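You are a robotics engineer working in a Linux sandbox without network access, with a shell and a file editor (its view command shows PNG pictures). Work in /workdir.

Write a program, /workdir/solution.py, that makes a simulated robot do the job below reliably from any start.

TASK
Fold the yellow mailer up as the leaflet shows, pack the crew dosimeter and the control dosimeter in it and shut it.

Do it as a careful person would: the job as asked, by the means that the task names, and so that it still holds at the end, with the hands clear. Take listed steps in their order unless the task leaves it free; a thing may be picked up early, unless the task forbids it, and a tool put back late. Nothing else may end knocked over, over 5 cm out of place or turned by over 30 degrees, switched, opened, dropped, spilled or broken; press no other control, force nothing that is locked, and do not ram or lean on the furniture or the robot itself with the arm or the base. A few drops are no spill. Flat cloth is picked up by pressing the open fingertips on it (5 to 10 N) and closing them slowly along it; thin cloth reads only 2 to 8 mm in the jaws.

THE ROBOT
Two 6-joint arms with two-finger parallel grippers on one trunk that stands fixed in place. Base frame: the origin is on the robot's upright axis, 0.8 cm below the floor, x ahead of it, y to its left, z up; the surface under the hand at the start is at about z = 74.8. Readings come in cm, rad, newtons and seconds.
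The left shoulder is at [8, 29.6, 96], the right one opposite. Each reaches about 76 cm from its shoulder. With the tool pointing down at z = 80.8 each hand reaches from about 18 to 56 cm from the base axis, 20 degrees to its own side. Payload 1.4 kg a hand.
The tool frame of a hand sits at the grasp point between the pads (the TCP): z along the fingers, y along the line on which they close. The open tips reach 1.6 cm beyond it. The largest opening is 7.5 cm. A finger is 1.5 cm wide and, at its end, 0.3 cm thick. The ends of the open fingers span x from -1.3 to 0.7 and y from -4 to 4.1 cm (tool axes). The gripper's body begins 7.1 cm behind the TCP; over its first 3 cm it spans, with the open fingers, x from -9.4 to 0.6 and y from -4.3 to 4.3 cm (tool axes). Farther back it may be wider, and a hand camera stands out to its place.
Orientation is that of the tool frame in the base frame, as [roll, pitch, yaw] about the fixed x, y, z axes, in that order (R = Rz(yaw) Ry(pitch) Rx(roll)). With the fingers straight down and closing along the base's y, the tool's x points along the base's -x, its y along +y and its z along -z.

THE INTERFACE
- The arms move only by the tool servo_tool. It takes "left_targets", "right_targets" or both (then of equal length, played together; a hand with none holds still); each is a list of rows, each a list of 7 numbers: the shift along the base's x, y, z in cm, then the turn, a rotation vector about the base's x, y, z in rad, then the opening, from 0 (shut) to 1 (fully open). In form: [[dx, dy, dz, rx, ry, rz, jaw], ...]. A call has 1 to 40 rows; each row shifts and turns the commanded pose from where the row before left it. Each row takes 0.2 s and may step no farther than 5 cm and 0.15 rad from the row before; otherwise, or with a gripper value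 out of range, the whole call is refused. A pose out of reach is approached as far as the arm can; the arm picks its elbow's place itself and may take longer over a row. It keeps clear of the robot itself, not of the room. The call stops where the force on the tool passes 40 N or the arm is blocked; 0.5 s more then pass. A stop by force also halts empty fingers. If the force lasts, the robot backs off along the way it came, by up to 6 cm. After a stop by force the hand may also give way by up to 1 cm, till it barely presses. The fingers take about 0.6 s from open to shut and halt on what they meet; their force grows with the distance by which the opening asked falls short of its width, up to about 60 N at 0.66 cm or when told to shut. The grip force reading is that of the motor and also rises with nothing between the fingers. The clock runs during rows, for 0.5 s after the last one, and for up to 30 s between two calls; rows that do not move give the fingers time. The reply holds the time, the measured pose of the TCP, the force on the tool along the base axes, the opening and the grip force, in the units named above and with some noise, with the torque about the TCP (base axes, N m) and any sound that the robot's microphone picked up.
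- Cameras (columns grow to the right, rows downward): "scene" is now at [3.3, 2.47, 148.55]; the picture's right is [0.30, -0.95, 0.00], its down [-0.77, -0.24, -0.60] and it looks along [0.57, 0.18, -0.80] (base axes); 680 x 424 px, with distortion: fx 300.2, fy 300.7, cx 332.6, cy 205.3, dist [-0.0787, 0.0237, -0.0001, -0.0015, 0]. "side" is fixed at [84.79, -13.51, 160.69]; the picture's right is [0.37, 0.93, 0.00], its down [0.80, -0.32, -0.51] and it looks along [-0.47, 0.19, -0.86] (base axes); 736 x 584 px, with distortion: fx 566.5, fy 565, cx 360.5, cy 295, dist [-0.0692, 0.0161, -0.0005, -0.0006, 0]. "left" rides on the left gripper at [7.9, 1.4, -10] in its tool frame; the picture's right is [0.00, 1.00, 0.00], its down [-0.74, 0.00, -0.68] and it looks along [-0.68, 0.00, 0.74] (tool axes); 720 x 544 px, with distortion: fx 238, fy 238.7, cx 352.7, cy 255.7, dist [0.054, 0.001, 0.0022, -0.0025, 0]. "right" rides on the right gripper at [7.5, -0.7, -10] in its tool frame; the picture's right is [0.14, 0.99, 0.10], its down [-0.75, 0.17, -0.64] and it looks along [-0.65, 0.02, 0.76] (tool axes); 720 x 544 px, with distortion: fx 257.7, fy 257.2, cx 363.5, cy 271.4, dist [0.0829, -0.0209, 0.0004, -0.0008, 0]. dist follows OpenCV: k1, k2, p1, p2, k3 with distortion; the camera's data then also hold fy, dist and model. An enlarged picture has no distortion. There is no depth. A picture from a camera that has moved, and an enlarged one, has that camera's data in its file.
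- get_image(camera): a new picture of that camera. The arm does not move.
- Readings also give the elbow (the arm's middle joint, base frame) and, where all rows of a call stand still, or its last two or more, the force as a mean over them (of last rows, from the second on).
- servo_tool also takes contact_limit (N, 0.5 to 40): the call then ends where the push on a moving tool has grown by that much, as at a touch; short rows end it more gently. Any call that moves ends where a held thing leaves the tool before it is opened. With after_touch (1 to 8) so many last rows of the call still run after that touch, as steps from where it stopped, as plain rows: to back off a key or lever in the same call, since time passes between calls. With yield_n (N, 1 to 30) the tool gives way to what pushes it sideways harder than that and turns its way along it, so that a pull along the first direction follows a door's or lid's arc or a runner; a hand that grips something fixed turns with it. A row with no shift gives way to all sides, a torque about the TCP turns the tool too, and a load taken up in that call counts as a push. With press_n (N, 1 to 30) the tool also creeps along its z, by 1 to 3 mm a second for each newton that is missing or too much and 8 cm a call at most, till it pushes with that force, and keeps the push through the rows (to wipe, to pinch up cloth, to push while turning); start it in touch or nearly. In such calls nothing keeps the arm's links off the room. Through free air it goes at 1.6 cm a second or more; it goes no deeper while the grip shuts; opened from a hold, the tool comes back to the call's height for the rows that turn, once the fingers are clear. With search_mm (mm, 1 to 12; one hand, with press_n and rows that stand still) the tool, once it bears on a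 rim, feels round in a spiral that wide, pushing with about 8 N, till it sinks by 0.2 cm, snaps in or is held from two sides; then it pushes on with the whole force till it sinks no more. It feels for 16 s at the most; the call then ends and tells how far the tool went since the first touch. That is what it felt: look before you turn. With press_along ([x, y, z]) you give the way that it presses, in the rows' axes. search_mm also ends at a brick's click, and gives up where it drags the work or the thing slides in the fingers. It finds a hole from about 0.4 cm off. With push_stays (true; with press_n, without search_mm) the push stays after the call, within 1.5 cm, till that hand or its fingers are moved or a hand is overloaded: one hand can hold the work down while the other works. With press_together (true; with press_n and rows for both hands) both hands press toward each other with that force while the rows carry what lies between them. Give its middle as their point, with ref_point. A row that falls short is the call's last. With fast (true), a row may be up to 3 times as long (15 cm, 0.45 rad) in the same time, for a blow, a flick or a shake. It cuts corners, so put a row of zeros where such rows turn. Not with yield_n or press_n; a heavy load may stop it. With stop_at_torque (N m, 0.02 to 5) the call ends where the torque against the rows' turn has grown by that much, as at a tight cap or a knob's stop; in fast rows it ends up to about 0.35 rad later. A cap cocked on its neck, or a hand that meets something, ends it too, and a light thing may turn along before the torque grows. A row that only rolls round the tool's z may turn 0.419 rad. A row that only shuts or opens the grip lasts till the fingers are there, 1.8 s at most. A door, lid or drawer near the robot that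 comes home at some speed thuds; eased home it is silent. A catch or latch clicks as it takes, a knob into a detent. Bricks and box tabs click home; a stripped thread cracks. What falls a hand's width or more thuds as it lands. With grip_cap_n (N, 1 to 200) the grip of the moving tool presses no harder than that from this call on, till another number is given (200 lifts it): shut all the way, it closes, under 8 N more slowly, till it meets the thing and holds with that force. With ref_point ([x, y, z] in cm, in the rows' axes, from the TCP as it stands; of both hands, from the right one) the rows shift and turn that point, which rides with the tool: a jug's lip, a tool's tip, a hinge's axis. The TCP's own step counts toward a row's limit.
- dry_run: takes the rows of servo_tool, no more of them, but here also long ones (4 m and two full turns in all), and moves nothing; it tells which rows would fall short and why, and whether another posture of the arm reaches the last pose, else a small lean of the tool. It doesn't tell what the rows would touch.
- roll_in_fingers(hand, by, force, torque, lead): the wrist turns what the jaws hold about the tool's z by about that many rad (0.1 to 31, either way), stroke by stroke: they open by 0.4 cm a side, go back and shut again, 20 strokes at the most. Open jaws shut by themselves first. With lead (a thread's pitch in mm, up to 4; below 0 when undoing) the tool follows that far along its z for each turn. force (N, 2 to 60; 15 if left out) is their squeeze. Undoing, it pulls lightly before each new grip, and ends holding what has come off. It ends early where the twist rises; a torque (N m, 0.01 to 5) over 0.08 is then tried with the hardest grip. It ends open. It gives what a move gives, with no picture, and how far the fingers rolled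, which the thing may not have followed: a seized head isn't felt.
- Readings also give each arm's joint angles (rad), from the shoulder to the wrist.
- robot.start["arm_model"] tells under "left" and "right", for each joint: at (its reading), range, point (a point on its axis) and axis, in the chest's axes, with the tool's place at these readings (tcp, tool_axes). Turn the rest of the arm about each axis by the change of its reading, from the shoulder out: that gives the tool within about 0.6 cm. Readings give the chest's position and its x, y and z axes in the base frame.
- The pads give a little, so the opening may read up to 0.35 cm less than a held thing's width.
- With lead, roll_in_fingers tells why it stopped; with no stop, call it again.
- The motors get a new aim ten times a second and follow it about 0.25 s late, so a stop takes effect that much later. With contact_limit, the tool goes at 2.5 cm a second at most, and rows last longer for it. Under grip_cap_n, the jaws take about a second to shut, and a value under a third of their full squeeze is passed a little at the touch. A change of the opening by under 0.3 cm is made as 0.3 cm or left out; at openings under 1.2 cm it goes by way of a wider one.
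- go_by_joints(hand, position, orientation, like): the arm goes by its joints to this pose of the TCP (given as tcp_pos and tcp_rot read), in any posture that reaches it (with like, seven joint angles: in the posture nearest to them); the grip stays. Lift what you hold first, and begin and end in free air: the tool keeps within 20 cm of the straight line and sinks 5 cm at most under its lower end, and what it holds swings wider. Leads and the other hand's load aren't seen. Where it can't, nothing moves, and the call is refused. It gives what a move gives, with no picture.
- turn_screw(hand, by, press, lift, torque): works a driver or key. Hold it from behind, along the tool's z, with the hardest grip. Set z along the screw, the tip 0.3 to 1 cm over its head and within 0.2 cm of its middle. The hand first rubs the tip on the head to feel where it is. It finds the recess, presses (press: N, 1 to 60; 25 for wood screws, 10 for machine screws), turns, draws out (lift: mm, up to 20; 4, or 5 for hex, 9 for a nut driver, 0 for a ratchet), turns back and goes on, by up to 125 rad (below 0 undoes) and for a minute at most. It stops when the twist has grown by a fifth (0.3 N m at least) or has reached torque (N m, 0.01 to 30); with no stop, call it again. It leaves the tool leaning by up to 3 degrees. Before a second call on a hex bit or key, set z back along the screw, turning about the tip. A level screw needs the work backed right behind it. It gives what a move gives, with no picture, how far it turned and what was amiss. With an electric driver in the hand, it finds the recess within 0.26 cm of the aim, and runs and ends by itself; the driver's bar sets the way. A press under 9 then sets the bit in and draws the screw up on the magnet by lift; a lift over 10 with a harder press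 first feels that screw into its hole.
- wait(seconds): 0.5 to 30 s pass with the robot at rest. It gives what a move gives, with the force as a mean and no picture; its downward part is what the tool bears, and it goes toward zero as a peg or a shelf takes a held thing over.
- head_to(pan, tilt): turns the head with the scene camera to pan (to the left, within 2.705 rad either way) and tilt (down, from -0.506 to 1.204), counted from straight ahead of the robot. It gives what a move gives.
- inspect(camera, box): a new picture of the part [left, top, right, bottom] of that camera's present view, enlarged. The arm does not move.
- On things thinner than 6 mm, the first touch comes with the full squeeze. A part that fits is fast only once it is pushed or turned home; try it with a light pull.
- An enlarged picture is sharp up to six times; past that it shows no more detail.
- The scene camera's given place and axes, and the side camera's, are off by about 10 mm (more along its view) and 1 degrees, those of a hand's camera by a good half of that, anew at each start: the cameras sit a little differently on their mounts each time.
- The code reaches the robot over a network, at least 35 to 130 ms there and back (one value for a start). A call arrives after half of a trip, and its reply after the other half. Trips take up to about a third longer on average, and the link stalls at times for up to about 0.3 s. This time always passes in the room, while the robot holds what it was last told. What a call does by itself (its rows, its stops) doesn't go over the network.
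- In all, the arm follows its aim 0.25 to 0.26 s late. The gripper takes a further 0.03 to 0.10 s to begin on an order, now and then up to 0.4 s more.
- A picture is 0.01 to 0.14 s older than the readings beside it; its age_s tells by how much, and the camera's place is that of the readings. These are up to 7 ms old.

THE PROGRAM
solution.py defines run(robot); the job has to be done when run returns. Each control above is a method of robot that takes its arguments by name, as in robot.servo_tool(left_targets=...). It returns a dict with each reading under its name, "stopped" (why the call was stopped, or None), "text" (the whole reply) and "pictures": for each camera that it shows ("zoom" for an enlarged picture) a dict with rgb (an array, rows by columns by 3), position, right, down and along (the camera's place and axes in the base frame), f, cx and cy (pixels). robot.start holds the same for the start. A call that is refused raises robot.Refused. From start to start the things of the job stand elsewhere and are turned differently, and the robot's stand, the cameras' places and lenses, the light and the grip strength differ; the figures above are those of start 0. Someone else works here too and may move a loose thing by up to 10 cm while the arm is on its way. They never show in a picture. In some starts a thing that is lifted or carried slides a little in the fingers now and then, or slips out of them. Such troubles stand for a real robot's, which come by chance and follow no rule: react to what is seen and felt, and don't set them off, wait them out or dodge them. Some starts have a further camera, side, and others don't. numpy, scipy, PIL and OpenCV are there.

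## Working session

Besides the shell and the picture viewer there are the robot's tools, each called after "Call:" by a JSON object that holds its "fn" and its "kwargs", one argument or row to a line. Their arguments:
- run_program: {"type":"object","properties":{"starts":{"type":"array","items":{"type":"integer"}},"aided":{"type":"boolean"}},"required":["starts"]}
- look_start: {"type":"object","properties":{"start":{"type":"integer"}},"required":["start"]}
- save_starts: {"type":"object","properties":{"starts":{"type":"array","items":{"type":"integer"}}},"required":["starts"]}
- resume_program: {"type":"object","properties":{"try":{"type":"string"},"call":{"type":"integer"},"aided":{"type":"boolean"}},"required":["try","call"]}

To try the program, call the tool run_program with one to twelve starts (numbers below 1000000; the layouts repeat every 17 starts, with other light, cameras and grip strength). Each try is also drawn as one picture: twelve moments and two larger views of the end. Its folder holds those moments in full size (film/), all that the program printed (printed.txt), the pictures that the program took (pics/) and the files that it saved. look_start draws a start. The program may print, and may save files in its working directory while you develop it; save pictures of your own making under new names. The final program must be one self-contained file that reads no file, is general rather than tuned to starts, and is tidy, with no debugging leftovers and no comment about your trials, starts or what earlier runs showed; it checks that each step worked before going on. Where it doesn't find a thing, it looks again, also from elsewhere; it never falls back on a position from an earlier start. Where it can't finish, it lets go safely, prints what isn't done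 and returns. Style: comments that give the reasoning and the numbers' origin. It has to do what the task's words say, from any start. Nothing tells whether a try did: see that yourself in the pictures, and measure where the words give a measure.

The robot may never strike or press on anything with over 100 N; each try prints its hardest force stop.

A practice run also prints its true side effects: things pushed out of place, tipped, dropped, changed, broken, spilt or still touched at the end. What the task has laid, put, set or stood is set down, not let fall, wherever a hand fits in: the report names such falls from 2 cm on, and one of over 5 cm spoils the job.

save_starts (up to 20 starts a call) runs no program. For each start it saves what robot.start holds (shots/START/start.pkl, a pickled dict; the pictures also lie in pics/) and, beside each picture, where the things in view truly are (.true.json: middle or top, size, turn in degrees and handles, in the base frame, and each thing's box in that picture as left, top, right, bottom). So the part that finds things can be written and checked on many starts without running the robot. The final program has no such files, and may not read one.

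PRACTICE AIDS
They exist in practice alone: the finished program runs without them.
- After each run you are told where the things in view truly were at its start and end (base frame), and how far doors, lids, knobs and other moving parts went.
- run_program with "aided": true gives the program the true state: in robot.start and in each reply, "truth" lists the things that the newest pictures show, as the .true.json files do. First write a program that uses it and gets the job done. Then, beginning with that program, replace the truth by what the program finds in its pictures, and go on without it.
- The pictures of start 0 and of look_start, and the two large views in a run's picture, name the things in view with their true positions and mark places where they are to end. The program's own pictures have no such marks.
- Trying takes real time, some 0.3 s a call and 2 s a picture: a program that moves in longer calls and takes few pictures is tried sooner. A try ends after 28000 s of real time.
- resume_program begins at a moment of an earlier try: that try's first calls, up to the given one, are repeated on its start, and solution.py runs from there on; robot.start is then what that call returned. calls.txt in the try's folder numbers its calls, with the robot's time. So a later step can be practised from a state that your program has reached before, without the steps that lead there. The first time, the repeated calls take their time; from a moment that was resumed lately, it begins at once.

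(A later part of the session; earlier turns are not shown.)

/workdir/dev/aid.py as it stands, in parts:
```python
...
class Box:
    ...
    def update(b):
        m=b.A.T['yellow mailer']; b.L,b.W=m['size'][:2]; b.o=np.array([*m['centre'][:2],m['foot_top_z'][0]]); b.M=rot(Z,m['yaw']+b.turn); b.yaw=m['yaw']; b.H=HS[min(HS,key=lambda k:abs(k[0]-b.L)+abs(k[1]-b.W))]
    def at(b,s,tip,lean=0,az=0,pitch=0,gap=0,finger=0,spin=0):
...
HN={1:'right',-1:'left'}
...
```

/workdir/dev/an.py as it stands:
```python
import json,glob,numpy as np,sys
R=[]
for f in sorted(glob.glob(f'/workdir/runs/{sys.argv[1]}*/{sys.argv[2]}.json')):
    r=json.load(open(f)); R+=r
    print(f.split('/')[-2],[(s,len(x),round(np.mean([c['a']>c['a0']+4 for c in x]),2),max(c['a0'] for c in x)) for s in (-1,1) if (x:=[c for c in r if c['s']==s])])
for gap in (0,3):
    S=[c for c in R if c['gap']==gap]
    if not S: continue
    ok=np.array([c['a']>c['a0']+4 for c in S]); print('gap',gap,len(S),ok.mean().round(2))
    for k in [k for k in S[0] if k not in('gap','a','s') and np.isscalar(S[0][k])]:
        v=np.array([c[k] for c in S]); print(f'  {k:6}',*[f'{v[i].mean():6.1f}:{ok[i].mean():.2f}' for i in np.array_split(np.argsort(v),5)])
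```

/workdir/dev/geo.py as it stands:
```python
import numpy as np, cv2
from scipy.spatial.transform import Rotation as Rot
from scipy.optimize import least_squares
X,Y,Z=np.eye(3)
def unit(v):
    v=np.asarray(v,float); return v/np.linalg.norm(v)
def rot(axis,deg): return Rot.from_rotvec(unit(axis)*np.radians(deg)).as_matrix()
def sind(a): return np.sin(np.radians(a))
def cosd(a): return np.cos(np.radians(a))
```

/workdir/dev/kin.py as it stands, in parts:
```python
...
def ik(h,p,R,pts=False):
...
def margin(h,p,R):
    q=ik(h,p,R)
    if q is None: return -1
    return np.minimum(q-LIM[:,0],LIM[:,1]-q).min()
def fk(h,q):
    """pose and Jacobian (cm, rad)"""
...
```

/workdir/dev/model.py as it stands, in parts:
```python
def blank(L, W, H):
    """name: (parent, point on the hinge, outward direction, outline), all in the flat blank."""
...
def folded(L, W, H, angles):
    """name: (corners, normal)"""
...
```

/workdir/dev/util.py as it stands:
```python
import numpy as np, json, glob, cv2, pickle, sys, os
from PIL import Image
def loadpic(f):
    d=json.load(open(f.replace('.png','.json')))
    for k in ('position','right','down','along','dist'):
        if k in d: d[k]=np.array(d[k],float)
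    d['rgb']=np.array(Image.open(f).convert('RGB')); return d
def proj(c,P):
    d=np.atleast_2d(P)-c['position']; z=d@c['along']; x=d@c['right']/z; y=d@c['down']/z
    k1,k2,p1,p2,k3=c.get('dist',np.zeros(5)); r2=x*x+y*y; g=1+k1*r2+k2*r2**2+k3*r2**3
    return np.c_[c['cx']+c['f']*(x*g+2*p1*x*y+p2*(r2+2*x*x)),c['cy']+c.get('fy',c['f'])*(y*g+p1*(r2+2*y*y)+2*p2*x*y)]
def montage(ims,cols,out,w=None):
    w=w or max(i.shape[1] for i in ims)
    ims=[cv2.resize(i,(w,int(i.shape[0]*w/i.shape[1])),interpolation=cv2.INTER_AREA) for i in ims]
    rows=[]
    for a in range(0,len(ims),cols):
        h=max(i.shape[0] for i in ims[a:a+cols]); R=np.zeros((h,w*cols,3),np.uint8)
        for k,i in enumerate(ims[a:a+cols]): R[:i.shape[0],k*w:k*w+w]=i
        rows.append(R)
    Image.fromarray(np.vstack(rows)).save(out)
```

View /tmp/a.png

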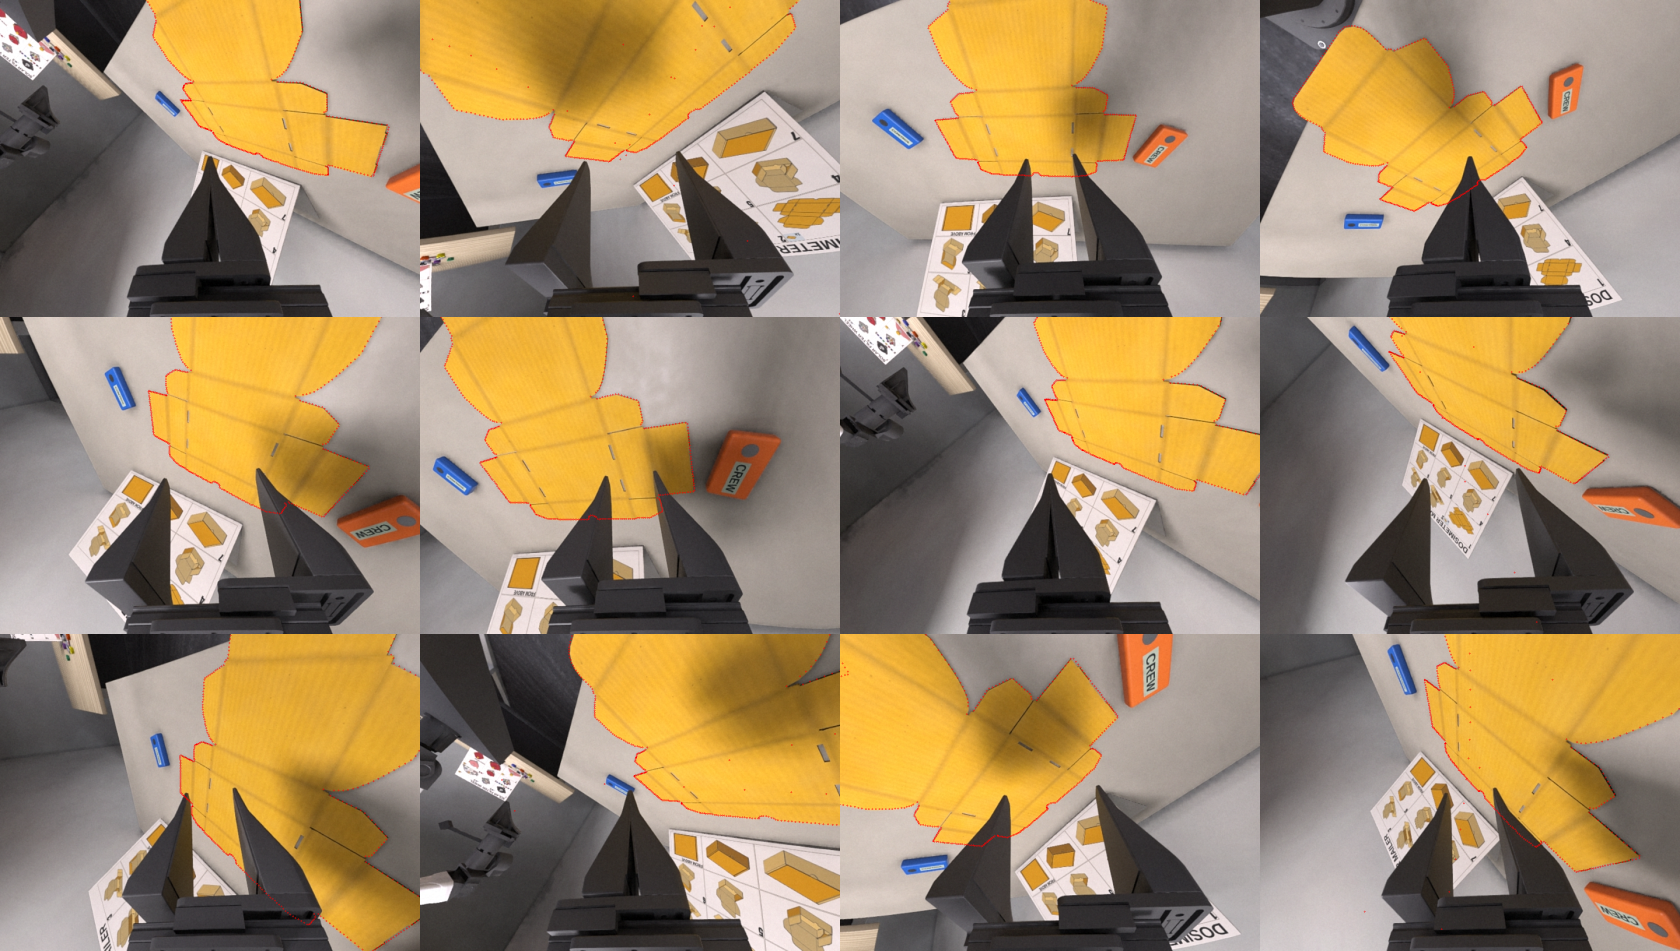

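```bash
cd /workdir/dev; cat > /tmp/k.py <<'E'
import sys; sys.path.insert(0,'/workdir/dev')
from util import *
from geo import *
np.set_printoptions(precision=2,suppress=True,linewidth=200)
exec(open('/workdir/dev/kin.py').read())
def skew(v): return np.array([[0,-v[2],v[1]],[v[2],0,-v[0]],[-v[1],v[0],0]])
def grav(h,p,R):
    q,(J2,J3,J4,W)=ik(h,p,R,True); J=fk(h,q)[2]; tau=np.zeros(6)
    for m,c,n in ((1.0,(J2+J3)/2,2),(1.,(J3+J4)/2,3),(.45,(J4+W)/2,4),(.37,W,5),(.65,W+8*R[:,2]+.5*R[:,0],6)):
        f=-m*9.8*Z/100; tau[:n]+=(J.T@np.r_[f,np.cross(c-p,f)])[:n]
    return tau,J
for s,h in ((2,'left'),(3,'left'),(3,'right'),(7,'left')):
    D=[k for k in pickle.load(open(f'/workdir/runs/050_start{s}/fit.pkl','rb')) if k['h']==h and k['e']<.45 and k['tag']=='free']
    A=[];y=[];Tm=[]
    for k in D:
        p=np.array(k['last'][h+'_tcp_pos']); R=Rot.from_euler('xyz',k['last'][h+'_tcp_rot']).as_matrix(); c=np.array(k['cam']['position']); tau,J=grav(h,p,R)
        x=k['x']; tip=p+1.6*R[:,2]
        J=np.r_[J[:3]-skew(tip-p)@J[3:],20*J[3:]]/57.3
        A.append(np.c_[J,np.r_[R,0*R],np.r_[-skew(tip-c)@R,20*R]/57.3,J*np.sign(tau),J*tau]); y.append(np.r_[x[:3]+np.cross(x[3:],tip-c),20*x[3:]]); Tm.append(tau)
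    A=np.vstack(A); y=np.hstack(y); print(s,h,len(D),'raw',np.sqrt((y.reshape(-1,6)**2).mean(0)),'tau',np.mean(Tm,0),np.std(Tm,0))
    for nm,pr in (('off',[2]*6+[.5]*3+[.6]*3+[1e-6]*12),('play',[2]*6+[.5]*3+[.6]*3+[.5]*6+[1e-6]*6),('all',[2]*6+[.5]*3+[.6]*3+[.5]*6+[.3]*3+[2]*3)):
        x=np.linalg.lstsq(np.r_[A/.08,np.diag(1/np.array(pr))],np.r_[y/.08,np.zeros(24)],rcond=None)[0]; r=(y-A@x).reshape(-1,6)
        print('  ',nm,np.sqrt((r**2).mean(0)),x[:6],x[6:9],x[9:12],*([x[12:18]] if nm!='off' else []),*([x[18:]] if nm=='all' else []))
E
python3 /tmp/k.py
```

```text
2 left 22 raw [0.25 0.78 1.57 0.61 1.52 0.35] tau [ 0.    8.68  4.86  0.47  0.15 -0.01] [0.   1.21 0.34 0.3  0.17 0.01]
   off [0.23 0.27 0.17 0.06 0.09 0.07] [-0.81  2.1  -2.52  3.98 -0.17  0.58] [0.15 0.07 0.82] [-0.32  1.08 -0.02]
   play [0.21 0.26 0.17 0.09 0.08 0.06] [-0.8   2.06 -2.47  3.58 -0.1   0.52] [0.17 0.06 0.79] [-0.32  1.07 -0.03] [-0.    0.13 -0.15  0.47 -0.14 -0.14]
   all [0.14 0.24 0.11 0.11 0.12 0.07] [-0.77  2.71 -3.32  3.44 -0.01  0.55] [0.19 0.09 0.85] [-0.24  1.09 -0.05] [ 0.    0.17 -0.21  0.19 -0.08 -0.17] [ 0.   -0.09  0.17  1.02 -0.19 -1.41]
3 left 22 raw [0.41 0.42 0.69 0.71 0.28 0.33] tau [ 0.    7.72  4.69  0.31  0.16 -0.01] [0.   1.48 0.37 0.35 0.17 0.01]
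   off [0.13 0.14 0.07 0.06 0.08 0.07] [-1.3  -0.12  0.66 -0.36 -2.6   0.22] [ 0.19 -0.49  0.53] [-0.3   0.21  0.11]
   play [0.1  0.13 0.07 0.06 0.07 0.07] [-1.27 -0.06  0.48 -0.34 -2.51  0.26] [ 0.22 -0.49  0.55] [-0.26  0.16  0.11] [ 0.   -0.    0.03  0.19 -0.05  0.05]
   all [0.09 0.13 0.06 0.06 0.07 0.07] [-1.22 -0.18 -0.29 -0.38 -2.5   0.31] [ 0.23 -0.45  0.57] [-0.21  0.17  0.1 ] [ 0.   -0.01 -0.02  0.08 -0.1   0.03] [ 0.    0.01  0.18  0.33  0.4  -0.61]
3 right 22 raw [0.69 0.55 0.65 0.56 0.21 0.26] tau [ 0.    9.97  5.02  0.48  0.1  -0.01] [0.   1.64 0.39 0.34 0.14 0.01]
   off [0.15 0.19 0.12 0.07 0.06 0.09] [-0.2   0.82 -0.34  0.94  0.64  0.28] [-0.91  0.67  0.46] [ 0.55 -0.24 -0.18]
   play [0.13 0.17 0.12 0.08 0.06 0.09] [-0.22  0.75 -0.37  0.8   0.68  0.26] [-0.91  0.68  0.49] [ 0.51 -0.25 -0.19] [ 0.    0.05 -0.02  0.28 -0.04  0.01]
   all [0.11 0.17 0.1  0.09 0.06 0.09] [-0.2   0.84 -1.28  0.8   0.66  0.27] [-0.9   0.66  0.5 ] [ 0.56 -0.26 -0.18] [ 0.    0.05 -0.08  0.07 -0.   -0.  ] [-0.   -0.01  0.18  0.48 -0.31  0.43]
7 left 22 raw [0.83 0.9  1.29 0.74 0.53 0.11] tau [ 0.    9.61  5.02  0.65  0.1  -0.01] [0.   1.49 0.39 0.26 0.16 0.01]
   off [0.12 0.17 0.11 0.07 0.06 0.06] [-0.63  1.4  -1.24  2.22  0.23 -0.73] [-0.34  0.62  0.41] [-0.31  0.18 -0.11]
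   play [0.12 0.17 0.11 0.06 0.07 0.05] [-0.64  1.26 -1.09  2.05  0.2  -0.74] [-0.34  0.62  0.42] [-0.32  0.22 -0.11] [ 0.    0.08 -0.07  0.13  0.06 -0.06]
   all [0.11 0.15 0.08 0.08 0.07 0.05] [-0.63  1.27 -1.96  1.64  0.28 -0.75] [-0.33  0.63  0.47] [-0.23  0.22 -0.11] [-0.    0.08 -0.12  0.1   0.08 -0.08] [-0.   -0.01  0.18  0.87 -0.05  0.17]
```

```bash
cd /workdir/dev; cp /tmp/f.py an_f.py; cp /tmp/g.py an_g.py; cp /tmp/k.py an_k.py
cat > col.py <<'E'
from geo import *
import itertools
np.set_printoptions(precision=1,suppress=True,linewidth=200)
exec(open('/workdir/dev/kin.py').read()); exec(open('/workdir/dev/model.py').read())
R0=np.c_[-Y,-X,-Z]; HN={1:'right',-1:'left'}
def line(a,b,d=.5):
    a,b=np.array(a,float),np.array(b,float); n=int(np.linalg.norm(b-a)/d)+2; return a+np.linspace(0,1,n)[:,None]*(b-a)
def boxpts(lo,hi,d=1.):
    g=[np.linspace(l,h,int((h-l)/d)+2) for l,h in zip(lo,hi)]; P=np.array(list(itertools.product(*g)))
    return P[((P==lo)|(P==hi)).sum(1)>=2]
def handpts(gap):
    prof=[(.6,-6.3),(.6,1.6),(-.5,1.6),(-5.5,-3.6),(-9.4,-5.3),(-9.6,-6.3)]
    e=np.vstack([line(a,b) for a,b in zip(prof,prof[1:])]); th=np.interp(e[:,1],(-6.3,-4.9,-1,1.6),(2.6,2.4,.7,.25))*np.interp(e[:,0],(-9.6,-5,-1),(.7,.8,1))
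    f=np.vstack([np.c_[e[:,0],s*(gap/2+k*th),e[:,1]] for s in(1,-1) for k in(0,1)])
    return dict(tip=f[f[:,2]>0],finger=f[f[:,2]<=0],body=boxpts([-9.8,-4.5,-8.7],[.6,4.5,-6.8]),cam=np.r_[boxpts([6.6,-2.4,-13],[9.8,2.4,-9.6]),line((-2,0,-11.5),(7,0,-11.5),1)])
def pdist(P,c,n):
    a=c; b=np.roll(c,-1,0); d=b-a; t=np.clip(((P[:,None]-a)*d).sum(2)/(d*d).sum(1),0,1); e=np.linalg.norm(P[:,None]-a-t[...,None]*d,axis=2).min(1)
    sd=np.cross(d,P[:,None]-a)@n
    if len(c)==10 and abs(c[0,0])<.5: sd=sd[:,[2,3,4,5]]
    return np.where((sd>=0).all(1),abs((P-c[0])@n),e)
def at(s,tip,lean=0,az=0,pitch=0,gap=0,finger=0,spin=0):
    R=rot(Z,-s*az)@rot(Y,s*lean)@rot(X,pitch)@R0@rot(Z,s*spin)
    return np.array([s*tip[0],tip[1],tip[2]])-1.6*R[:,2]-s*finger*gap/2*R[:,1],R,gap
def clear(pose,F,skip=(),o=(39,0,74),s=1,yaw=-90):
    p,R,gap=pose; M=rot(Z,yaw); out={}
    for k,P in handpts(gap).items():
        P=p+P@R.T
        out[k,'table']=P[:,2].min(); out[k,'beam']=(o+P@M.T)[:,0].min()-17
        for n,(c,nn) in F.items():
            if (k,n) not in skip: out[k,n]=pdist(P,c,nn).min()
    out['ik',0]=10*margin(HN[s],o+M@p,M@R)
    return out
def worst(out,n=3): return ' '.join(f"{k[0]}/{k[1] if isinstance(k[1],(str,int)) else k[1][0]}={v:.1f}" for k,v in sorted(out.items(),key=lambda x:x[1])[:n])
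DIMS=[(15.6,12.7,5.7),(17.4,10.6,4.7),(18.4,11.2,5.8)]
def best(fn,grid,top=3):
    res=[]
    for v in itertools.product(*grid.values()):
        kw=dict(zip(grid,v)); o={}
        for D in DIMS:
            for k,x in fn(*D,**kw).items(): o[k]=min(o.get(k,99),x)
        sv=sorted(o.values()); res.append((sv[0]+.1*sv[1]+.05*sv[2],kw,o))
    res.sort(key=lambda r:-r[0])
    for r in res[:top]: print('   ',r[1],worst(r[2],4))
E
cat > /tmp/c.py <<'E'
import sys; sys.path.insert(0,'/workdir/dev')
from col import *
from functools import lru_cache
for e in (-10,30,60,90,120,150,168):
    print(e)
    @lru_cache
    def FF(L,W,H): return {k:v for k,v in folded(L,W,H,{'front':88,'back':88,'lid':6,('back ear',1):max(e,0),('front ear',1):90}).items() if k in('front','back','lid',('wing',1),('back ear',1),('front ear',1))}
    def fn(L,W,H,z,**kw):
        r=.31*W; u=L/2-.22
        o=clear(at(1,(u+r*cosd(e)+.6*sind(e),W/2-r*sind(e)+.7*cosd(e),z),**kw),FF(L,W,H),[('tip',('back ear',1)),('finger',('back ear',1)),('tip','back')])
        o['tip','table']+=1; return o
    best(fn,dict(lean=(15,25,35,45,55,62),pitch=(0,15,28,36,44),z=(1.6,),spin=(0,20,40)),2)
E
time python3 /tmp/c.py
```

```text
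-10
    {'lean': 35, 'pitch': 0, 'z': 1.6, 'spin': 20} body/wing=2.3 finger/table=2.3 tip/table=2.4 finger/wing=2.4
    {'lean': 55, 'pitch': 0, 'z': 1.6, 'spin': 0} finger/table=2.2 tip/table=2.4 body/table=2.7 body/wing=3.4
30
    {'lean': 35, 'pitch': 36, 'z': 1.6, 'spin': 40} finger/table=2.4 tip/table=2.4 cam/front=3.4 body/wing=3.4
    {'lean': 45, 'pitch': 28, 'z': 1.6, 'spin': 20} finger/table=2.3 tip/table=2.4 body/table=3.3 body/wing=3.4
60
    {'lean': 35, 'pitch': 36, 'z': 1.6, 'spin': 40} finger/table=2.4 tip/table=2.4 tip/front ear=3.1 finger/front ear=3.2
    {'lean': 25, 'pitch': 36, 'z': 1.6, 'spin': 40} tip/table=2.4 finger/table=2.6 finger/front ear=2.9 body/wing=3.0
90
    {'lean': 45, 'pitch': 28, 'z': 1.6, 'spin': 20} tip/front ear=1.8 finger/front ear=1.8 finger/table=2.3 tip/table=2.4
    {'lean': 55, 'pitch': 28, 'z': 1.6, 'spin': 0} tip/front ear=1.7 finger/front ear=1.8 finger/table=2.0 body/table=2.0
120
    {'lean': 55, 'pitch': 15, 'z': 1.6, 'spin': 20} body/table=1.2 body/wing=1.2 finger/front ear=1.4 tip/front ear=1.5
    {'lean': 62, 'pitch': 15, 'z': 1.6, 'spin': 0} body/wing=1.0 body/table=1.4 finger/front ear=1.5 tip/front ear=1.6
150
    {'lean': 55, 'pitch': 28, 'z': 1.6, 'spin': 20} body/wing=0.9 finger/front ear=1.0 finger/back=1.1 body/table=1.7
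    {'lean': 62, 'pitch': 36, 'z': 1.6, 'spin': 0} finger/front ear=0.6 body/table=0.7 cam/table=1.0 body/wing=1.1
168
    {'lean': 55, 'pitch': 36, 'z': 1.6, 'spin': 20} cam/front=0.5 finger/back=0.6 cam/front ear=0.6 body/wing=0.7
    {'lean': 55, 'pitch': 44, 'z': 1.6, 'spin': 20} finger/front ear=0.2 cam/front=0.8 body/table=0.9 body/front ear=1.0
real	0m4.707s
user	0m4.847s
sys	0m0.040s
```

```bash
cd /workdir/dev; sed -i 's/best(fn,dict.*/best(fn,dict(lean=(5,15,25,35,45,55),pitch=(15,28,36,44,52),z=(1.6,2.4),spin=(20,40,60,80,100)),3)/; s/(-10,30,60,90,120,150,168)/(30,60,90,120,150,168)/' /tmp/c.py; python3 /tmp/c.py
```

```text
30
    {'lean': 35, 'pitch': 36, 'z': 2.4, 'spin': 40} finger/table=3.2 tip/table=3.2 body/wing=3.4 tip/wing=3.5
    {'lean': 45, 'pitch': 28, 'z': 2.4, 'spin': 20} finger/table=3.1 tip/table=3.2 body/wing=3.4 tip/wing=3.8
    {'lean': 45, 'pitch': 36, 'z': 2.4, 'spin': 20} finger/table=3.0 tip/table=3.1 body/table=3.5 tip/wing=3.8
60
    {'lean': 35, 'pitch': 36, 'z': 2.4, 'spin': 40} finger/table=3.2 tip/front ear=3.2 finger/front ear=3.2 tip/table=3.2
    {'lean': 45, 'pitch': 28, 'z': 2.4, 'spin': 20} finger/table=3.1 tip/table=3.2 tip/front ear=3.3 body/wing=3.4
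    {'lean': 35, 'pitch': 44, 'z': 2.4, 'spin': 40} finger/front ear=3.0 tip/front ear=3.0 finger/table=3.0 tip/table=3.2
90
    {'lean': 55, 'pitch': 15, 'z': 2.4, 'spin': 20} tip/front ear=1.9 body/table=2.0 body/wing=2.4 finger/front ear=2.5
    {'lean': 55, 'pitch': 28, 'z': 2.4, 'spin': 20} tip/front ear=1.8 finger/front ear=2.0 body/table=2.5 finger/table=2.8
    {'lean': 45, 'pitch': 28, 'z': 2.4, 'spin': 20} tip/front ear=1.8 finger/front ear=1.9 body/wing=2.5 finger/wing=3.1
120
    {'lean': 55, 'pitch': 15, 'z': 1.6, 'spin': 20} body/table=1.2 body/wing=1.2 finger/front ear=1.4 tip/front ear=1.5
    {'lean': 5, 'pitch': 28, 'z': 2.4, 'spin': 80} ik/0=1.1 finger/front ear=1.6 body/front=1.9 tip/front ear=2.1
    {'lean': 5, 'pitch': 28, 'z': 1.6, 'spin': 80} body/front=1.1 ik/0=1.1 finger/front ear=1.2 body/front ear=1.3
150
    {'lean': 5, 'pitch': 28, 'z': 2.4, 'spin': 80} ik/0=0.9 body/wing=1.0 body/lid=1.6 body/front ear=2.1
    {'lean': 5, 'pitch': 28, 'z': 1.6, 'spin': 80} ik/0=0.9 body/wing=1.1 body/front ear=1.3 body/front=1.5
    {'lean': 35, 'pitch': 28, 'z': 2.4, 'spin': 60} finger/front ear=0.9 body/wing=1.0 body/front ear=1.5 finger/back=1.8
168
    {'lean': 5, 'pitch': 36, 'z': 2.4, 'spin': 80} ik/0=0.9 body/front ear=1.0 body/wing=1.4 body/front=1.6
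    {'lean': 55, 'pitch': 36, 'z': 1.6, 'spin': 20} cam/front=0.5 finger/back=0.6 cam/front ear=0.6 body/wing=0.7
    {'lean': 15, 'pitch': 36, 'z': 2.4, 'spin': 80} body/front ear=0.5 ik/0=0.5 body/front=1.5 body/wing=1.8
```

```bash
cd /workdir/dev; cat > /tmp/c.py <<'E'
import sys; sys.path.insert(0,'/workdir/dev')
from col import *
from functools import lru_cache
for fe in (0,):
  for e in (0,60,110,160):
    print(e)
    @lru_cache
    def FF(L,W,H): return {k:v for k,v in folded(L,W,H,{'front':88,'back':88,'lid':6,('back ear',1):max(e,0),('front ear',1):fe}).items() if k in('front','back','lid',('wing',1),('back ear',1),('front ear',1))}
    def fn(L,W,H,z,**kw):
        r=2.9; u=L/2-.22
        o=clear(at(1,(u+r*cosd(e)+.6*sind(e),W/2-r*sind(e)+.7*cosd(e),z),**kw),FF(L,W,H),[('tip',('back ear',1)),('finger',('back ear',1)),('tip','back')])
        o['tip','table']+=1; o['finger','back']+=1; return o
    for sp in ((0,15,30,45),(-40,-65,-90)):
        best(fn,dict(lean=(5,20,35,45,55,62),pitch=(0,15,25,32,40),z=(2.3,),spin=sp),3)
print('front')
for e in (0,60,110,160):
    print(e)
    @lru_cache
    def FF(L,W,H): return {k:v for k,v in folded(L,W,H,{'front':88,'back':88,'lid':6,('back ear',1):92,('front ear',1):e}).items() if k in('front','back','lid',('wing',1),('back ear',1),'tuck')}
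    def fn(L,W,H,z,**kw):
        r=2.9; u=L/2-.22
        o=clear(at(1,(u+r*cosd(e)+.6*sind(e),-W/2+r*sind(e)-.7*cosd(e),H-z),**kw),FF(L,W,H),[('tip','front')])
        o['tip','table']+=1; o['finger','front']+=1; return o
    for sp in ((0,15,30,45),(-40,-65,-90)):
        best(fn,dict(lean=(20,35,45,55,62),pitch=(-25,-15,-5,5,15),z=(2.5,),spin=sp),2)
E
python3 /tmp/c.py
```

```text
0
    {'lean': 55, 'pitch': 0, 'z': 2.3, 'spin': 0} body/wing=2.9 finger/table=2.9 tip/table=3.1 tip/wing=3.4
    {'lean': 55, 'pitch': 15, 'z': 2.3, 'spin': 0} finger/table=2.8 body/wing=2.9 tip/table=3.0 body/table=3.2
    {'lean': 55, 'pitch': 25, 'z': 2.3, 'spin': 15} cam/front ear=2.8 finger/table=2.8 body/table=2.8 tip/table=3.1
    {'lean': 55, 'pitch': 0, 'z': 2.3, 'spin': -40} cam/table=2.1 body/wing=2.3 finger/table=2.7 tip/table=2.8
    {'lean': 55, 'pitch': 15, 'z': 2.3, 'spin': -40} cam/table=1.0 body/wing=1.5 finger/wing=2.7 finger/table=2.7
    {'lean': 45, 'pitch': 0, 'z': 2.3, 'spin': -40} body/wing=0.8 finger/wing=2.7 tip/wing=2.7 tip/table=2.9
60
    {'lean': 35, 'pitch': 32, 'z': 2.3, 'spin': 45} body/front ear=2.9 finger/table=2.9 body/wing=3.0 tip/table=3.1
    {'lean': 45, 'pitch': 32, 'z': 2.3, 'spin': 30} finger/table=2.9 cam/front ear=2.9 tip/table=3.1 body/table=3.5
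    {'lean': 45, 'pitch': 25, 'z': 2.3, 'spin': 30} finger/table=2.8 body/wing=2.9 tip/table=3.1 body/table=3.3
    {'lean': 35, 'pitch': 32, 'z': 2.3, 'spin': -90} body/front ear=1.9 body/lid=2.3 body/wing=2.3 tip/wing=2.8
    {'lean': 20, 'pitch': 32, 'z': 2.3, 'spin': -90} body/front ear=1.8 body/lid=2.3 body/front=2.3 body/wing=2.4
    {'lean': 5, 'pitch': 32, 'z': 2.3, 'spin': -90} body/front=1.7 body/front ear=1.8 body/lid=2.4 body/wing=2.4
110
    {'lean': 55, 'pitch': 32, 'z': 2.3, 'spin': 15} cam/front ear=2.0 body/table=2.4 body/front ear=2.7 finger/table=2.7
    {'lean': 55, 'pitch': 25, 'z': 2.3, 'spin': 15} body/wing=2.0 cam/front ear=2.2 finger/wing=2.5 tip/wing=2.8
    {'lean': 45, 'pitch': 32, 'z': 2.3, 'spin': 30} body/front ear=1.7 body/wing=2.4 finger/front ear=2.7 cam/front ear=2.7
    {'lean': 5, 'pitch': 25, 'z': 2.3, 'spin': -90} body/lid=2.0 body/wing=2.1 body/front=2.4 body/front ear=2.5
    {'lean': 20, 'pitch': 25, 'z': 2.3, 'spin': -90} body/lid=1.9 body/wing=2.1 body/front ear=2.1 body/front=2.5
    {'lean': 35, 'pitch': 25, 'z': 2.3, 'spin': -90} body/front ear=1.5 body/lid=1.9 body/wing=1.9 body/front=2.7
160
    {'lean': 55, 'pitch': 32, 'z': 2.3, 'spin': 30} body/table=1.1 cam/front ear=1.3 body/wing=1.4 body/front ear=1.5
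    {'lean': 45, 'pitch': 32, 'z': 2.3, 'spin': 45} body/wing=1.1 body/front ear=1.3 body/table=1.6 finger/lid=2.0
    {'lean': 55, 'pitch': 40, 'z': 2.3, 'spin': 15} cam/front ear=1.0 cam/front=1.0 body/front ear=1.2 finger/wing=1.3
    {'lean': 5, 'pitch': 32, 'z': 2.3, 'spin': -90} body/lid=1.9 body/front=1.9 body/wing=2.0 tip/lid=2.3
    {'lean': 20, 'pitch': 32, 'z': 2.3, 'spin': -90} body/front=1.7 body/lid=1.8 body/front ear=1.8 body/wing=2.0
    {'lean': 35, 'pitch': 32, 'z': 2.3, 'spin': -90} body/front ear=1.4 body/front=1.6 body/lid=1.7 body/wing=1.9
front
0
    {'lean': 20, 'pitch': 5, 'z': 2.5, 'spin': 30} tip/table=3.1 body/wing=3.2 finger/table=3.4 finger/front=3.9
    {'lean': 20, 'pitch': 5, 'z': 2.5, 'spin': 45} tip/table=3.0 finger/table=3.3 finger/front=3.9 cam/beam=5.1
    {'lean': 35, 'pitch': 5, 'z': 2.5, 'spin': -90} tip/table=2.8 finger/front=3.2 finger/table=3.4 cam/table=5.5
    {'lean': 35, 'pitch': -5, 'z': 2.5, 'spin': -90} tip/table=2.8 finger/front=3.1 finger/table=3.4 body/lid=5.5
60
    {'lean': 20, 'pitch': 15, 'z': 2.5, 'spin': 45} tip/table=3.1 finger/table=3.4 finger/front=3.6 tip/back ear=3.9
    {'lean': 35, 'pitch': 15, 'z': 2.5, 'spin': 30} tip/table=3.0 finger/table=3.0 tip/back ear=3.8 finger/front=3.8
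    {'lean': 35, 'pitch': 5, 'z': 2.5, 'spin': -90} tip/table=2.8 finger/front=3.0 finger/table=3.4 tip/back ear=3.7
    {'lean': 45, 'pitch': 5, 'z': 2.5, 'spin': -90} tip/table=2.8 cam/table=3.0 finger/table=3.1 finger/front=3.3
110
    {'lean': 35, 'pitch': 15, 'z': 2.5, 'spin': 45} tip/back ear=2.1 finger/back ear=2.4 finger/table=2.7 finger/front=2.8
    {'lean': 45, 'pitch': 15, 'z': 2.5, 'spin': 30} tip/back ear=1.9 finger/back ear=2.2 finger/table=2.6 body/table=2.9
    {'lean': 35, 'pitch': 15, 'z': 2.5, 'spin': -90} tip/back ear=2.6 tip/table=2.8 finger/front=3.1 finger/back ear=3.2
    {'lean': 35, 'pitch': 5, 'z': 2.5, 'spin': -90} tip/back ear=2.6 finger/back ear=2.8 tip/table=2.8 body/tuck=3.3
160
    {'lean': 62, 'pitch': 15, 'z': 2.5, 'spin': 0} finger/front=1.3 body/table=2.0 body/wing=2.0 finger/back ear=2.1
    {'lean': 35, 'pitch': 5, 'z': 2.5, 'spin': 45} finger/front=1.3 body/wing=1.7 finger/back ear=1.9 finger/table=2.6
    {'lean': 20, 'pitch': -5, 'z': 2.5, 'spin': -90} finger/front=2.2 tip/table=3.0 body/lid=3.0 body/tuck=3.0
    {'lean': 45, 'pitch': -5, 'z': 2.5, 'spin': -90} finger/front=2.1 tip/table=2.8 body/tuck=2.9 finger/back ear=3.0
```

```bash
cd /workdir/dev
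cat > /tmp/k.py <<'E'
exec(open('/workdir/dev/an_k.py').read().split('for s,h in')[0])
for s,h in ((2,'left'),(3,'left'),(3,'right'),(7,'left')):
    D=[k for k in pickle.load(open(f'/workdir/runs/050_start{s}/fit.pkl','rb')) if k['h']==h and k['tag']=='free']
    E=[];S=[];C=[];T=[]
    for k0,k in zip(D,D[1:]):
        p=np.array(k['last'][h+'_tcp_pos']); R=Rot.from_euler('xyz',k['last'][h+'_tcp_rot']).as_matrix()
        p0,R0=k0['cmd']; p1,R1=k['cmd']; qa=ik(h,p1+.15*(p0-p1),Rot.from_rotvec(.15*Rot.from_matrix(R0@R1.T).as_rotvec()).as_matrix()@R1)
        E.append(np.degrees(ik(h,p,R)-ik(h,p1,R1))); S.append(np.sign(ik(h,p1,R1)-qa)); C.append(p-p1)
    E=np.array(E);S=np.array(S)
    print(s,h,'cart',np.mean(C,0),np.std(C,0))
    r=[np.linalg.lstsq(np.c_[np.ones(len(S)),S[:,j]],E[:,j],rcond=None) for j in range(6)]
    print('  bias',np.array([x[0][0] for x in r]),'lag',np.array([x[0][1] for x in r]),'res',np.array([np.sqrt(x[1][0]/len(S)) for x in r]),'sd',E.std(0))
E
python3 /tmp/k.py
```

```text
2 left cart [0.03 0.04 0.15] [0.12 0.08 0.22]
  bias [-0.05 -0.05 -0.14  0.31 -0.01 -0.09] lag [-0.1  -0.37 -0.25 -0.29 -0.24 -0.2 ] res [0.11 0.26 0.33 0.19 0.14 0.13] sd [0.14 0.44 0.42 0.34 0.27 0.24]
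3 left cart [0.02 0.05 0.02] [0.15 0.08 0.15]
  bias [-0.09  0.02  0.05 -0.07 -0.02 -0.07] lag [-0.13 -0.34 -0.22 -0.22 -0.23 -0.18] res [0.13 0.24 0.36 0.34 0.17 0.16] sd [0.19 0.4  0.43 0.4  0.29 0.24]
3 right cart [-0.13 -0.05  0.08] [0.13 0.11 0.23]
  bias [-0.04 -0.33  0.61 -0.19 -0.13  0.05] lag [-0.06 -0.35 -0.3  -0.3  -0.35 -0.21] res [0.15 0.36 0.42 0.28 0.15 0.14] sd [0.17 0.49 0.51 0.4  0.38 0.25]
7 left cart [-0.11 -0.01 -0.03] [0.15 0.09 0.3 ]
  bias [ 0.08 -0.29  0.59 -0.28  0.    0.05] lag [-0.1  -0.4  -0.39 -0.36 -0.28 -0.24] res [0.16 0.39 0.67 0.46 0.22 0.25] sd [0.18 0.56 0.77 0.58 0.35 0.35]
```

```bash
mkdir -p /workdir/dev/old; cd /workdir/dev; mv e[0-9]*.py p1_old.py an.py tips.py feas.py rect.py mk.sh old/; cp base.py aid.py steps.py p1.py p2.py mk.py old/
cat > core.py <<'E'
"""Folds the yellow mailer, packs both dosimeters in it and shuts it.

Lengths are in cm, forces in N and angles in degrees, except the joints' (rad).
A hand, and the mailer's end that it works on, is named by a sign s: +1 right, -1 left.
"""
from collections import namedtuple
from itertools import product

import cv2
import numpy as np
from scipy.optimize import least_squares
from scipy.spatial.transform import Rotation

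X, Y, Z = np.eye(3)
SIDES = (-1, 1)
HAND = {-1: 'left', 1: 'right'}


class Failed(Exception):
    """A step did not work."""


def unit(v):
    return np.asarray(v, float) / np.linalg.norm(v)


def sind(a):
    return np.sin(np.radians(a))


def cosd(a):
    return np.cos(np.radians(a))


def wrap(a):
    return (a + 180) % 360 - 180


def turn(rotvec):
    return cv2.Rodrigues(np.asarray(rotvec, float))[0]


def rotvec(R):
    return Rotation.from_matrix(R).as_rotvec()


def rot(axis, degrees):
    return turn(unit(axis) * np.radians(degrees))


# ---------------------------------------------------------------- the arms

# Links and joint ranges are those of robot.start['arm_model'].
UPPER, FORE, KINK, WRIST, ASIDE, TOOL = 26.4, 25.22, 0.240, 7.39, 4.4, 16.63
RANGE = np.array([[-2.583, 3.019], [-1.536, 2.059], [0.035, 3.054],
                  [-1.536, 1.536], [0.035, 3.107], [-2.059, 2.059]])
STIFFNESS = np.array([80, 80, 80, 10, 10, 10.])  # N m for each rad that a joint lags its command
TIP = 1.6  # from the TCP to the fingertips

# Where the TCP is to be, how wide the jaws are, and with what force the fingertips push there.
Aim = namedtuple('Aim', 'pos rot gap push', defaults=(0., np.zeros(3)))


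def shoulder(s):
    return np.array([6., -30. * s, 96.])


def joints_for(s, pos, R):
    """The joint angles for a pose of the TCP, or None where it is too far."""
    x, _, z = R.T
    wrist = pos - ASIDE * x - TOOL * z - shoulder(s)
    out = unit(wrist * [1, 1, 0])
    across = np.cross(Z, out)
    link = unit(z - across * (z @ across))
    r, h = (wrist - WRIST * link) @ out - 2, (wrist - WRIST * link)[2]
    span = np.hypot(r, h)
    if not 3 < span < UPPER + FORE:
        return None
    upper = np.arctan2(h, r) + np.arccos((UPPER ** 2 + span ** 2 - FORE ** 2) / (2 * UPPER * span))
    fore = np.arctan2(h - UPPER * np.sin(upper), r - UPPER * np.cos(upper))
    bend = (fore - np.arctan2(link[2], link @ out) - KINK + np.pi) % (2 * np.pi) - np.pi
    x0 = np.cross(across, link)
    return np.array([s * np.arctan2(out[1], out[0]), np.pi / 2 - upper, upper - fore + KINK, bend,
                     np.pi / 2 - s * np.arcsin(z @ across), s * np.arctan2(np.cross(x0, x) @ z, x0 @ x)])


def arm_at(s, q):
    """The TCP's pose, the Jacobian and the joints' places for these joint angles."""
    out = np.array([np.cos(q[0]), s * np.sin(q[0]), 0])
    across = np.cross(Z, out)
    slopes = np.pi / 2 - np.cumsum([q[1], q[2] - KINK, q[3] + KINK])
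    upper, fore, link = (np.cos(a) * out + np.sin(a) * Z for a in slopes)
    places = np.cumsum([shoulder(s), 2 * out, UPPER * upper, FORE * fore, WRIST * link, 0 * Z], axis=0)
    x0 = np.cross(across, link)
    z = np.sin(q[4]) * link + s * np.cos(q[4]) * across
    x = np.cos(q[5]) * x0 + s * np.sin(q[5]) * np.cross(z, x0)
    pos = places[-1] + ASIDE * x + TOOL * z
    axes = np.array([s * Z, across, across, across, s * x0, s * z])
    return pos, np.c_[x, np.cross(z, x), z], np.r_[np.cross(axes, pos - places).T, axes.T], places


def leeway(s, aim):
    """How far (rad) the joint nearest to its end is from it; below 0 out of reach."""
    q = joints_for(s, aim.pos, aim.rot)
    return -1 if q is None else min(np.minimum(q - RANGE[:, 0], RANGE[:, 1] - q).min(), q[2] - KINK)


def sag(q):
    """Elbow and wrist bend past their motors, by up to 0.9 and 0.7 degrees, as the weight beyond reaches out."""
    return np.radians([0, 0, 0.9 * np.sin(q[1] + q[2] - KINK), 0.7 * np.sin(q[1] + q[2] + q[3]), 0, 0])


class Rig:
    """The two arms, moved and read in true poses: the joints' offsets are taken out both ways."""

    def __init__(self, robot):
        self.robot, self.reply = robot, robot.start
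        self.offsets = {s: np.zeros(6) for s in SIDES}
        self.sent = {s: self.reading(s) for s in SIDES}
        self.aim = {s: self.pose(s) for s in SIDES}

    def reading(self, s):
        R = Rotation.from_euler('xyz', self.reply[HAND[s] + '_tcp_rot']).as_matrix()
        gap = float(np.clip(self.reply[HAND[s] + '_finger_gap'], 0, 7.5))
        return Aim(np.array(self.reply[HAND[s] + '_tcp_pos'], float), R, gap)

    def joints(self, s):
        q = joints_for(s, *self.reading(s)[:2])
        if q is None:
            raise Failed(f'the {HAND[s]} arm is at the end of its reach')
        return q + self.offsets[s] + sag(q)

    def pose(self, s):
        return Aim(*arm_at(s, self.joints(s))[:2], self.reading(s).gap)

    def tip(self, s):
        pose = self.pose(s)
        return pose.pos + TIP * pose.rot[:, 2]

    def force(self, s):
        return np.array(self.reply[HAND[s] + '_contact_force'], float)

    def command(self, s, aim):
        """The joints are springs, so a push is asked for by commanding each past its place by torque / stiffness."""
        q = joints_for(s, aim.pos, aim.rot)
        if q is None:
            raise Failed(f'a place is out of the {HAND[s]} hand\'s reach')
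        torque = arm_at(s, q)[2].T @ np.r_[aim.push, np.cross(TIP * aim.rot[:, 2], aim.push)] / 100
        return Aim(*arm_at(s, q - self.offsets[s] - sag(q) + torque / STIFFNESS)[:2], aim.gap)

    def move(self, paths, speed=12, hold=0., **options):
        """Takes each hand through its aims, the hands in step, at speed cm/s; then stays for hold seconds."""
        paths = {s: [path] if isinstance(path, Aim) else path for s, path in paths.items()}
        track = {s: [self.sent[s]] for s in paths}
        for i in range(max(map(len, paths.values()))):
            legs = {s: (track[s][-1], self.command(s, path[min(i, len(path) - 1)])) for s, path in paths.items()}
            turns = {s: rotvec(b.rot @ a.rot.T) for s, (a, b) in legs.items()}
            n = 1 + int(max(max(np.linalg.norm(b.pos - a.pos) / (0.2 * speed), np.linalg.norm(turns[s]) / 0.13,
                                abs(b.gap - a.gap) / 2.3) for s, (a, b) in legs.items()))
            for s, (a, b) in legs.items():
                track[s] += [Aim(a.pos + t * (b.pos - a.pos), turn(t * turns[s]) @ a.rot, a.gap + t * (b.gap - a.gap))
                             for t in np.arange(1, n + 1) / n]
        for poses in track.values():
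            poses += poses[-1:] * round(hold / 0.2)
        for first in range(0, len(poses) - 1, 40):
            parts = {s: poses[first:first + 41] for s, poses in track.items()}
            rows = {HAND[s] + '_targets': [np.r_[b.pos - a.pos, rotvec(b.rot @ a.rot.T), np.clip(b.gap / 7.5, 0, 1)].tolist()
                                           for a, b in zip(part, part[1:])] for s, part in parts.items()}
            self.reply = self.robot.servo_tool(**rows, **options)
            self.sent.update({s: part[-1] for s, part in parts.items()})
            stopped = self.reply['stopped']
            if stopped or 'out of reach' in self.reply['text']:
                # The robot then counts further rows from where the hands really are.
                for s in SIDES if stopped else paths:
                    self.sent[s] = self.reading(s)._replace(gap=self.sent[s].gap)
                    self.aim[s] = self.pose(s)._replace(gap=self.sent[s].gap)
                raise Failed(f'a move fell short ({stopped or "out of reach"})')
        self.aim.update({s: path[-1] for s, path in paths.items()})

    def wait(self, seconds):
        self.reply = self.robot.wait(seconds=seconds)

E
cat > /tmp/t.py <<'E'
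exec(open('/workdir/dev/core.py').read()); exec(open('/workdir/dev/kin.py').read())
for s in SIDES:
    R=rot(X,30)@rot(Y,-20)@np.diag([-1.,1,-1])@rot(Z,40); p=np.array([40,3,80.])
    q=joints_for(s,p,R); print(q-ik(HAND[s],p,R),abs(arm_at(s,q)[2]-fk(HAND[s],q)[2]).max(),arm_at(s,q)[0],abs(arm_at(s,q)[1]-R).max())
E
python3 /tmp/t.py
cat > /tmp/t.py <<'E'
import sys; sys.path.insert(0,'/workdir/dev')
from util import *
ims=[]
for s in range(17):
    c=loadpic(f'/workdir/shots/{s}/pics/000_scene.png'); T=json.load(open(f'/workdir/shots/{s}/pics/000_scene.true.json'))['things']; z=T[0]['foot_top_z'][0]
    gy,gx=np.meshgrid(np.arange(65,-65,-.33),np.arange(90,10,-.33)); P=np.c_[gx.ravel(),gy.ravel(),gx.ravel()*0+z]; uv=proj(c,P).astype('f4')
    im=cv2.remap(c['rgb'],uv[:,0].reshape(gx.shape),uv[:,1].reshape(gx.shape),1)
    for y in (-40,0,40): cv2.line(im,(int((65-y)*3),0),(int((65-y)*3),300),(255,0,0))
    for x in (30,60): cv2.line(im,(0,int((90-x)*3)),(500,int((90-x)*3)),(255,0,0))
    cv2.putText(im,str(s),(5,22),0,.8,(255,0,255),2); ims.append(im)
montage(ims,5,'/tmp/a.png')
E
python3 /tmp/t.py
```

```text
[ 0.00000000e+00  2.22044605e-16 -4.44089210e-16  0.00000000e+00
 -4.44089210e-16  1.38777878e-16] 3.552713678800501e-15 [40.  3. 80.] 6.106226635438361e-16
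[0. 0. 0. 0. 0. 0.] 1.5987211554602254e-14 [40.  3. 80.] 5.551115123125783e-16
```

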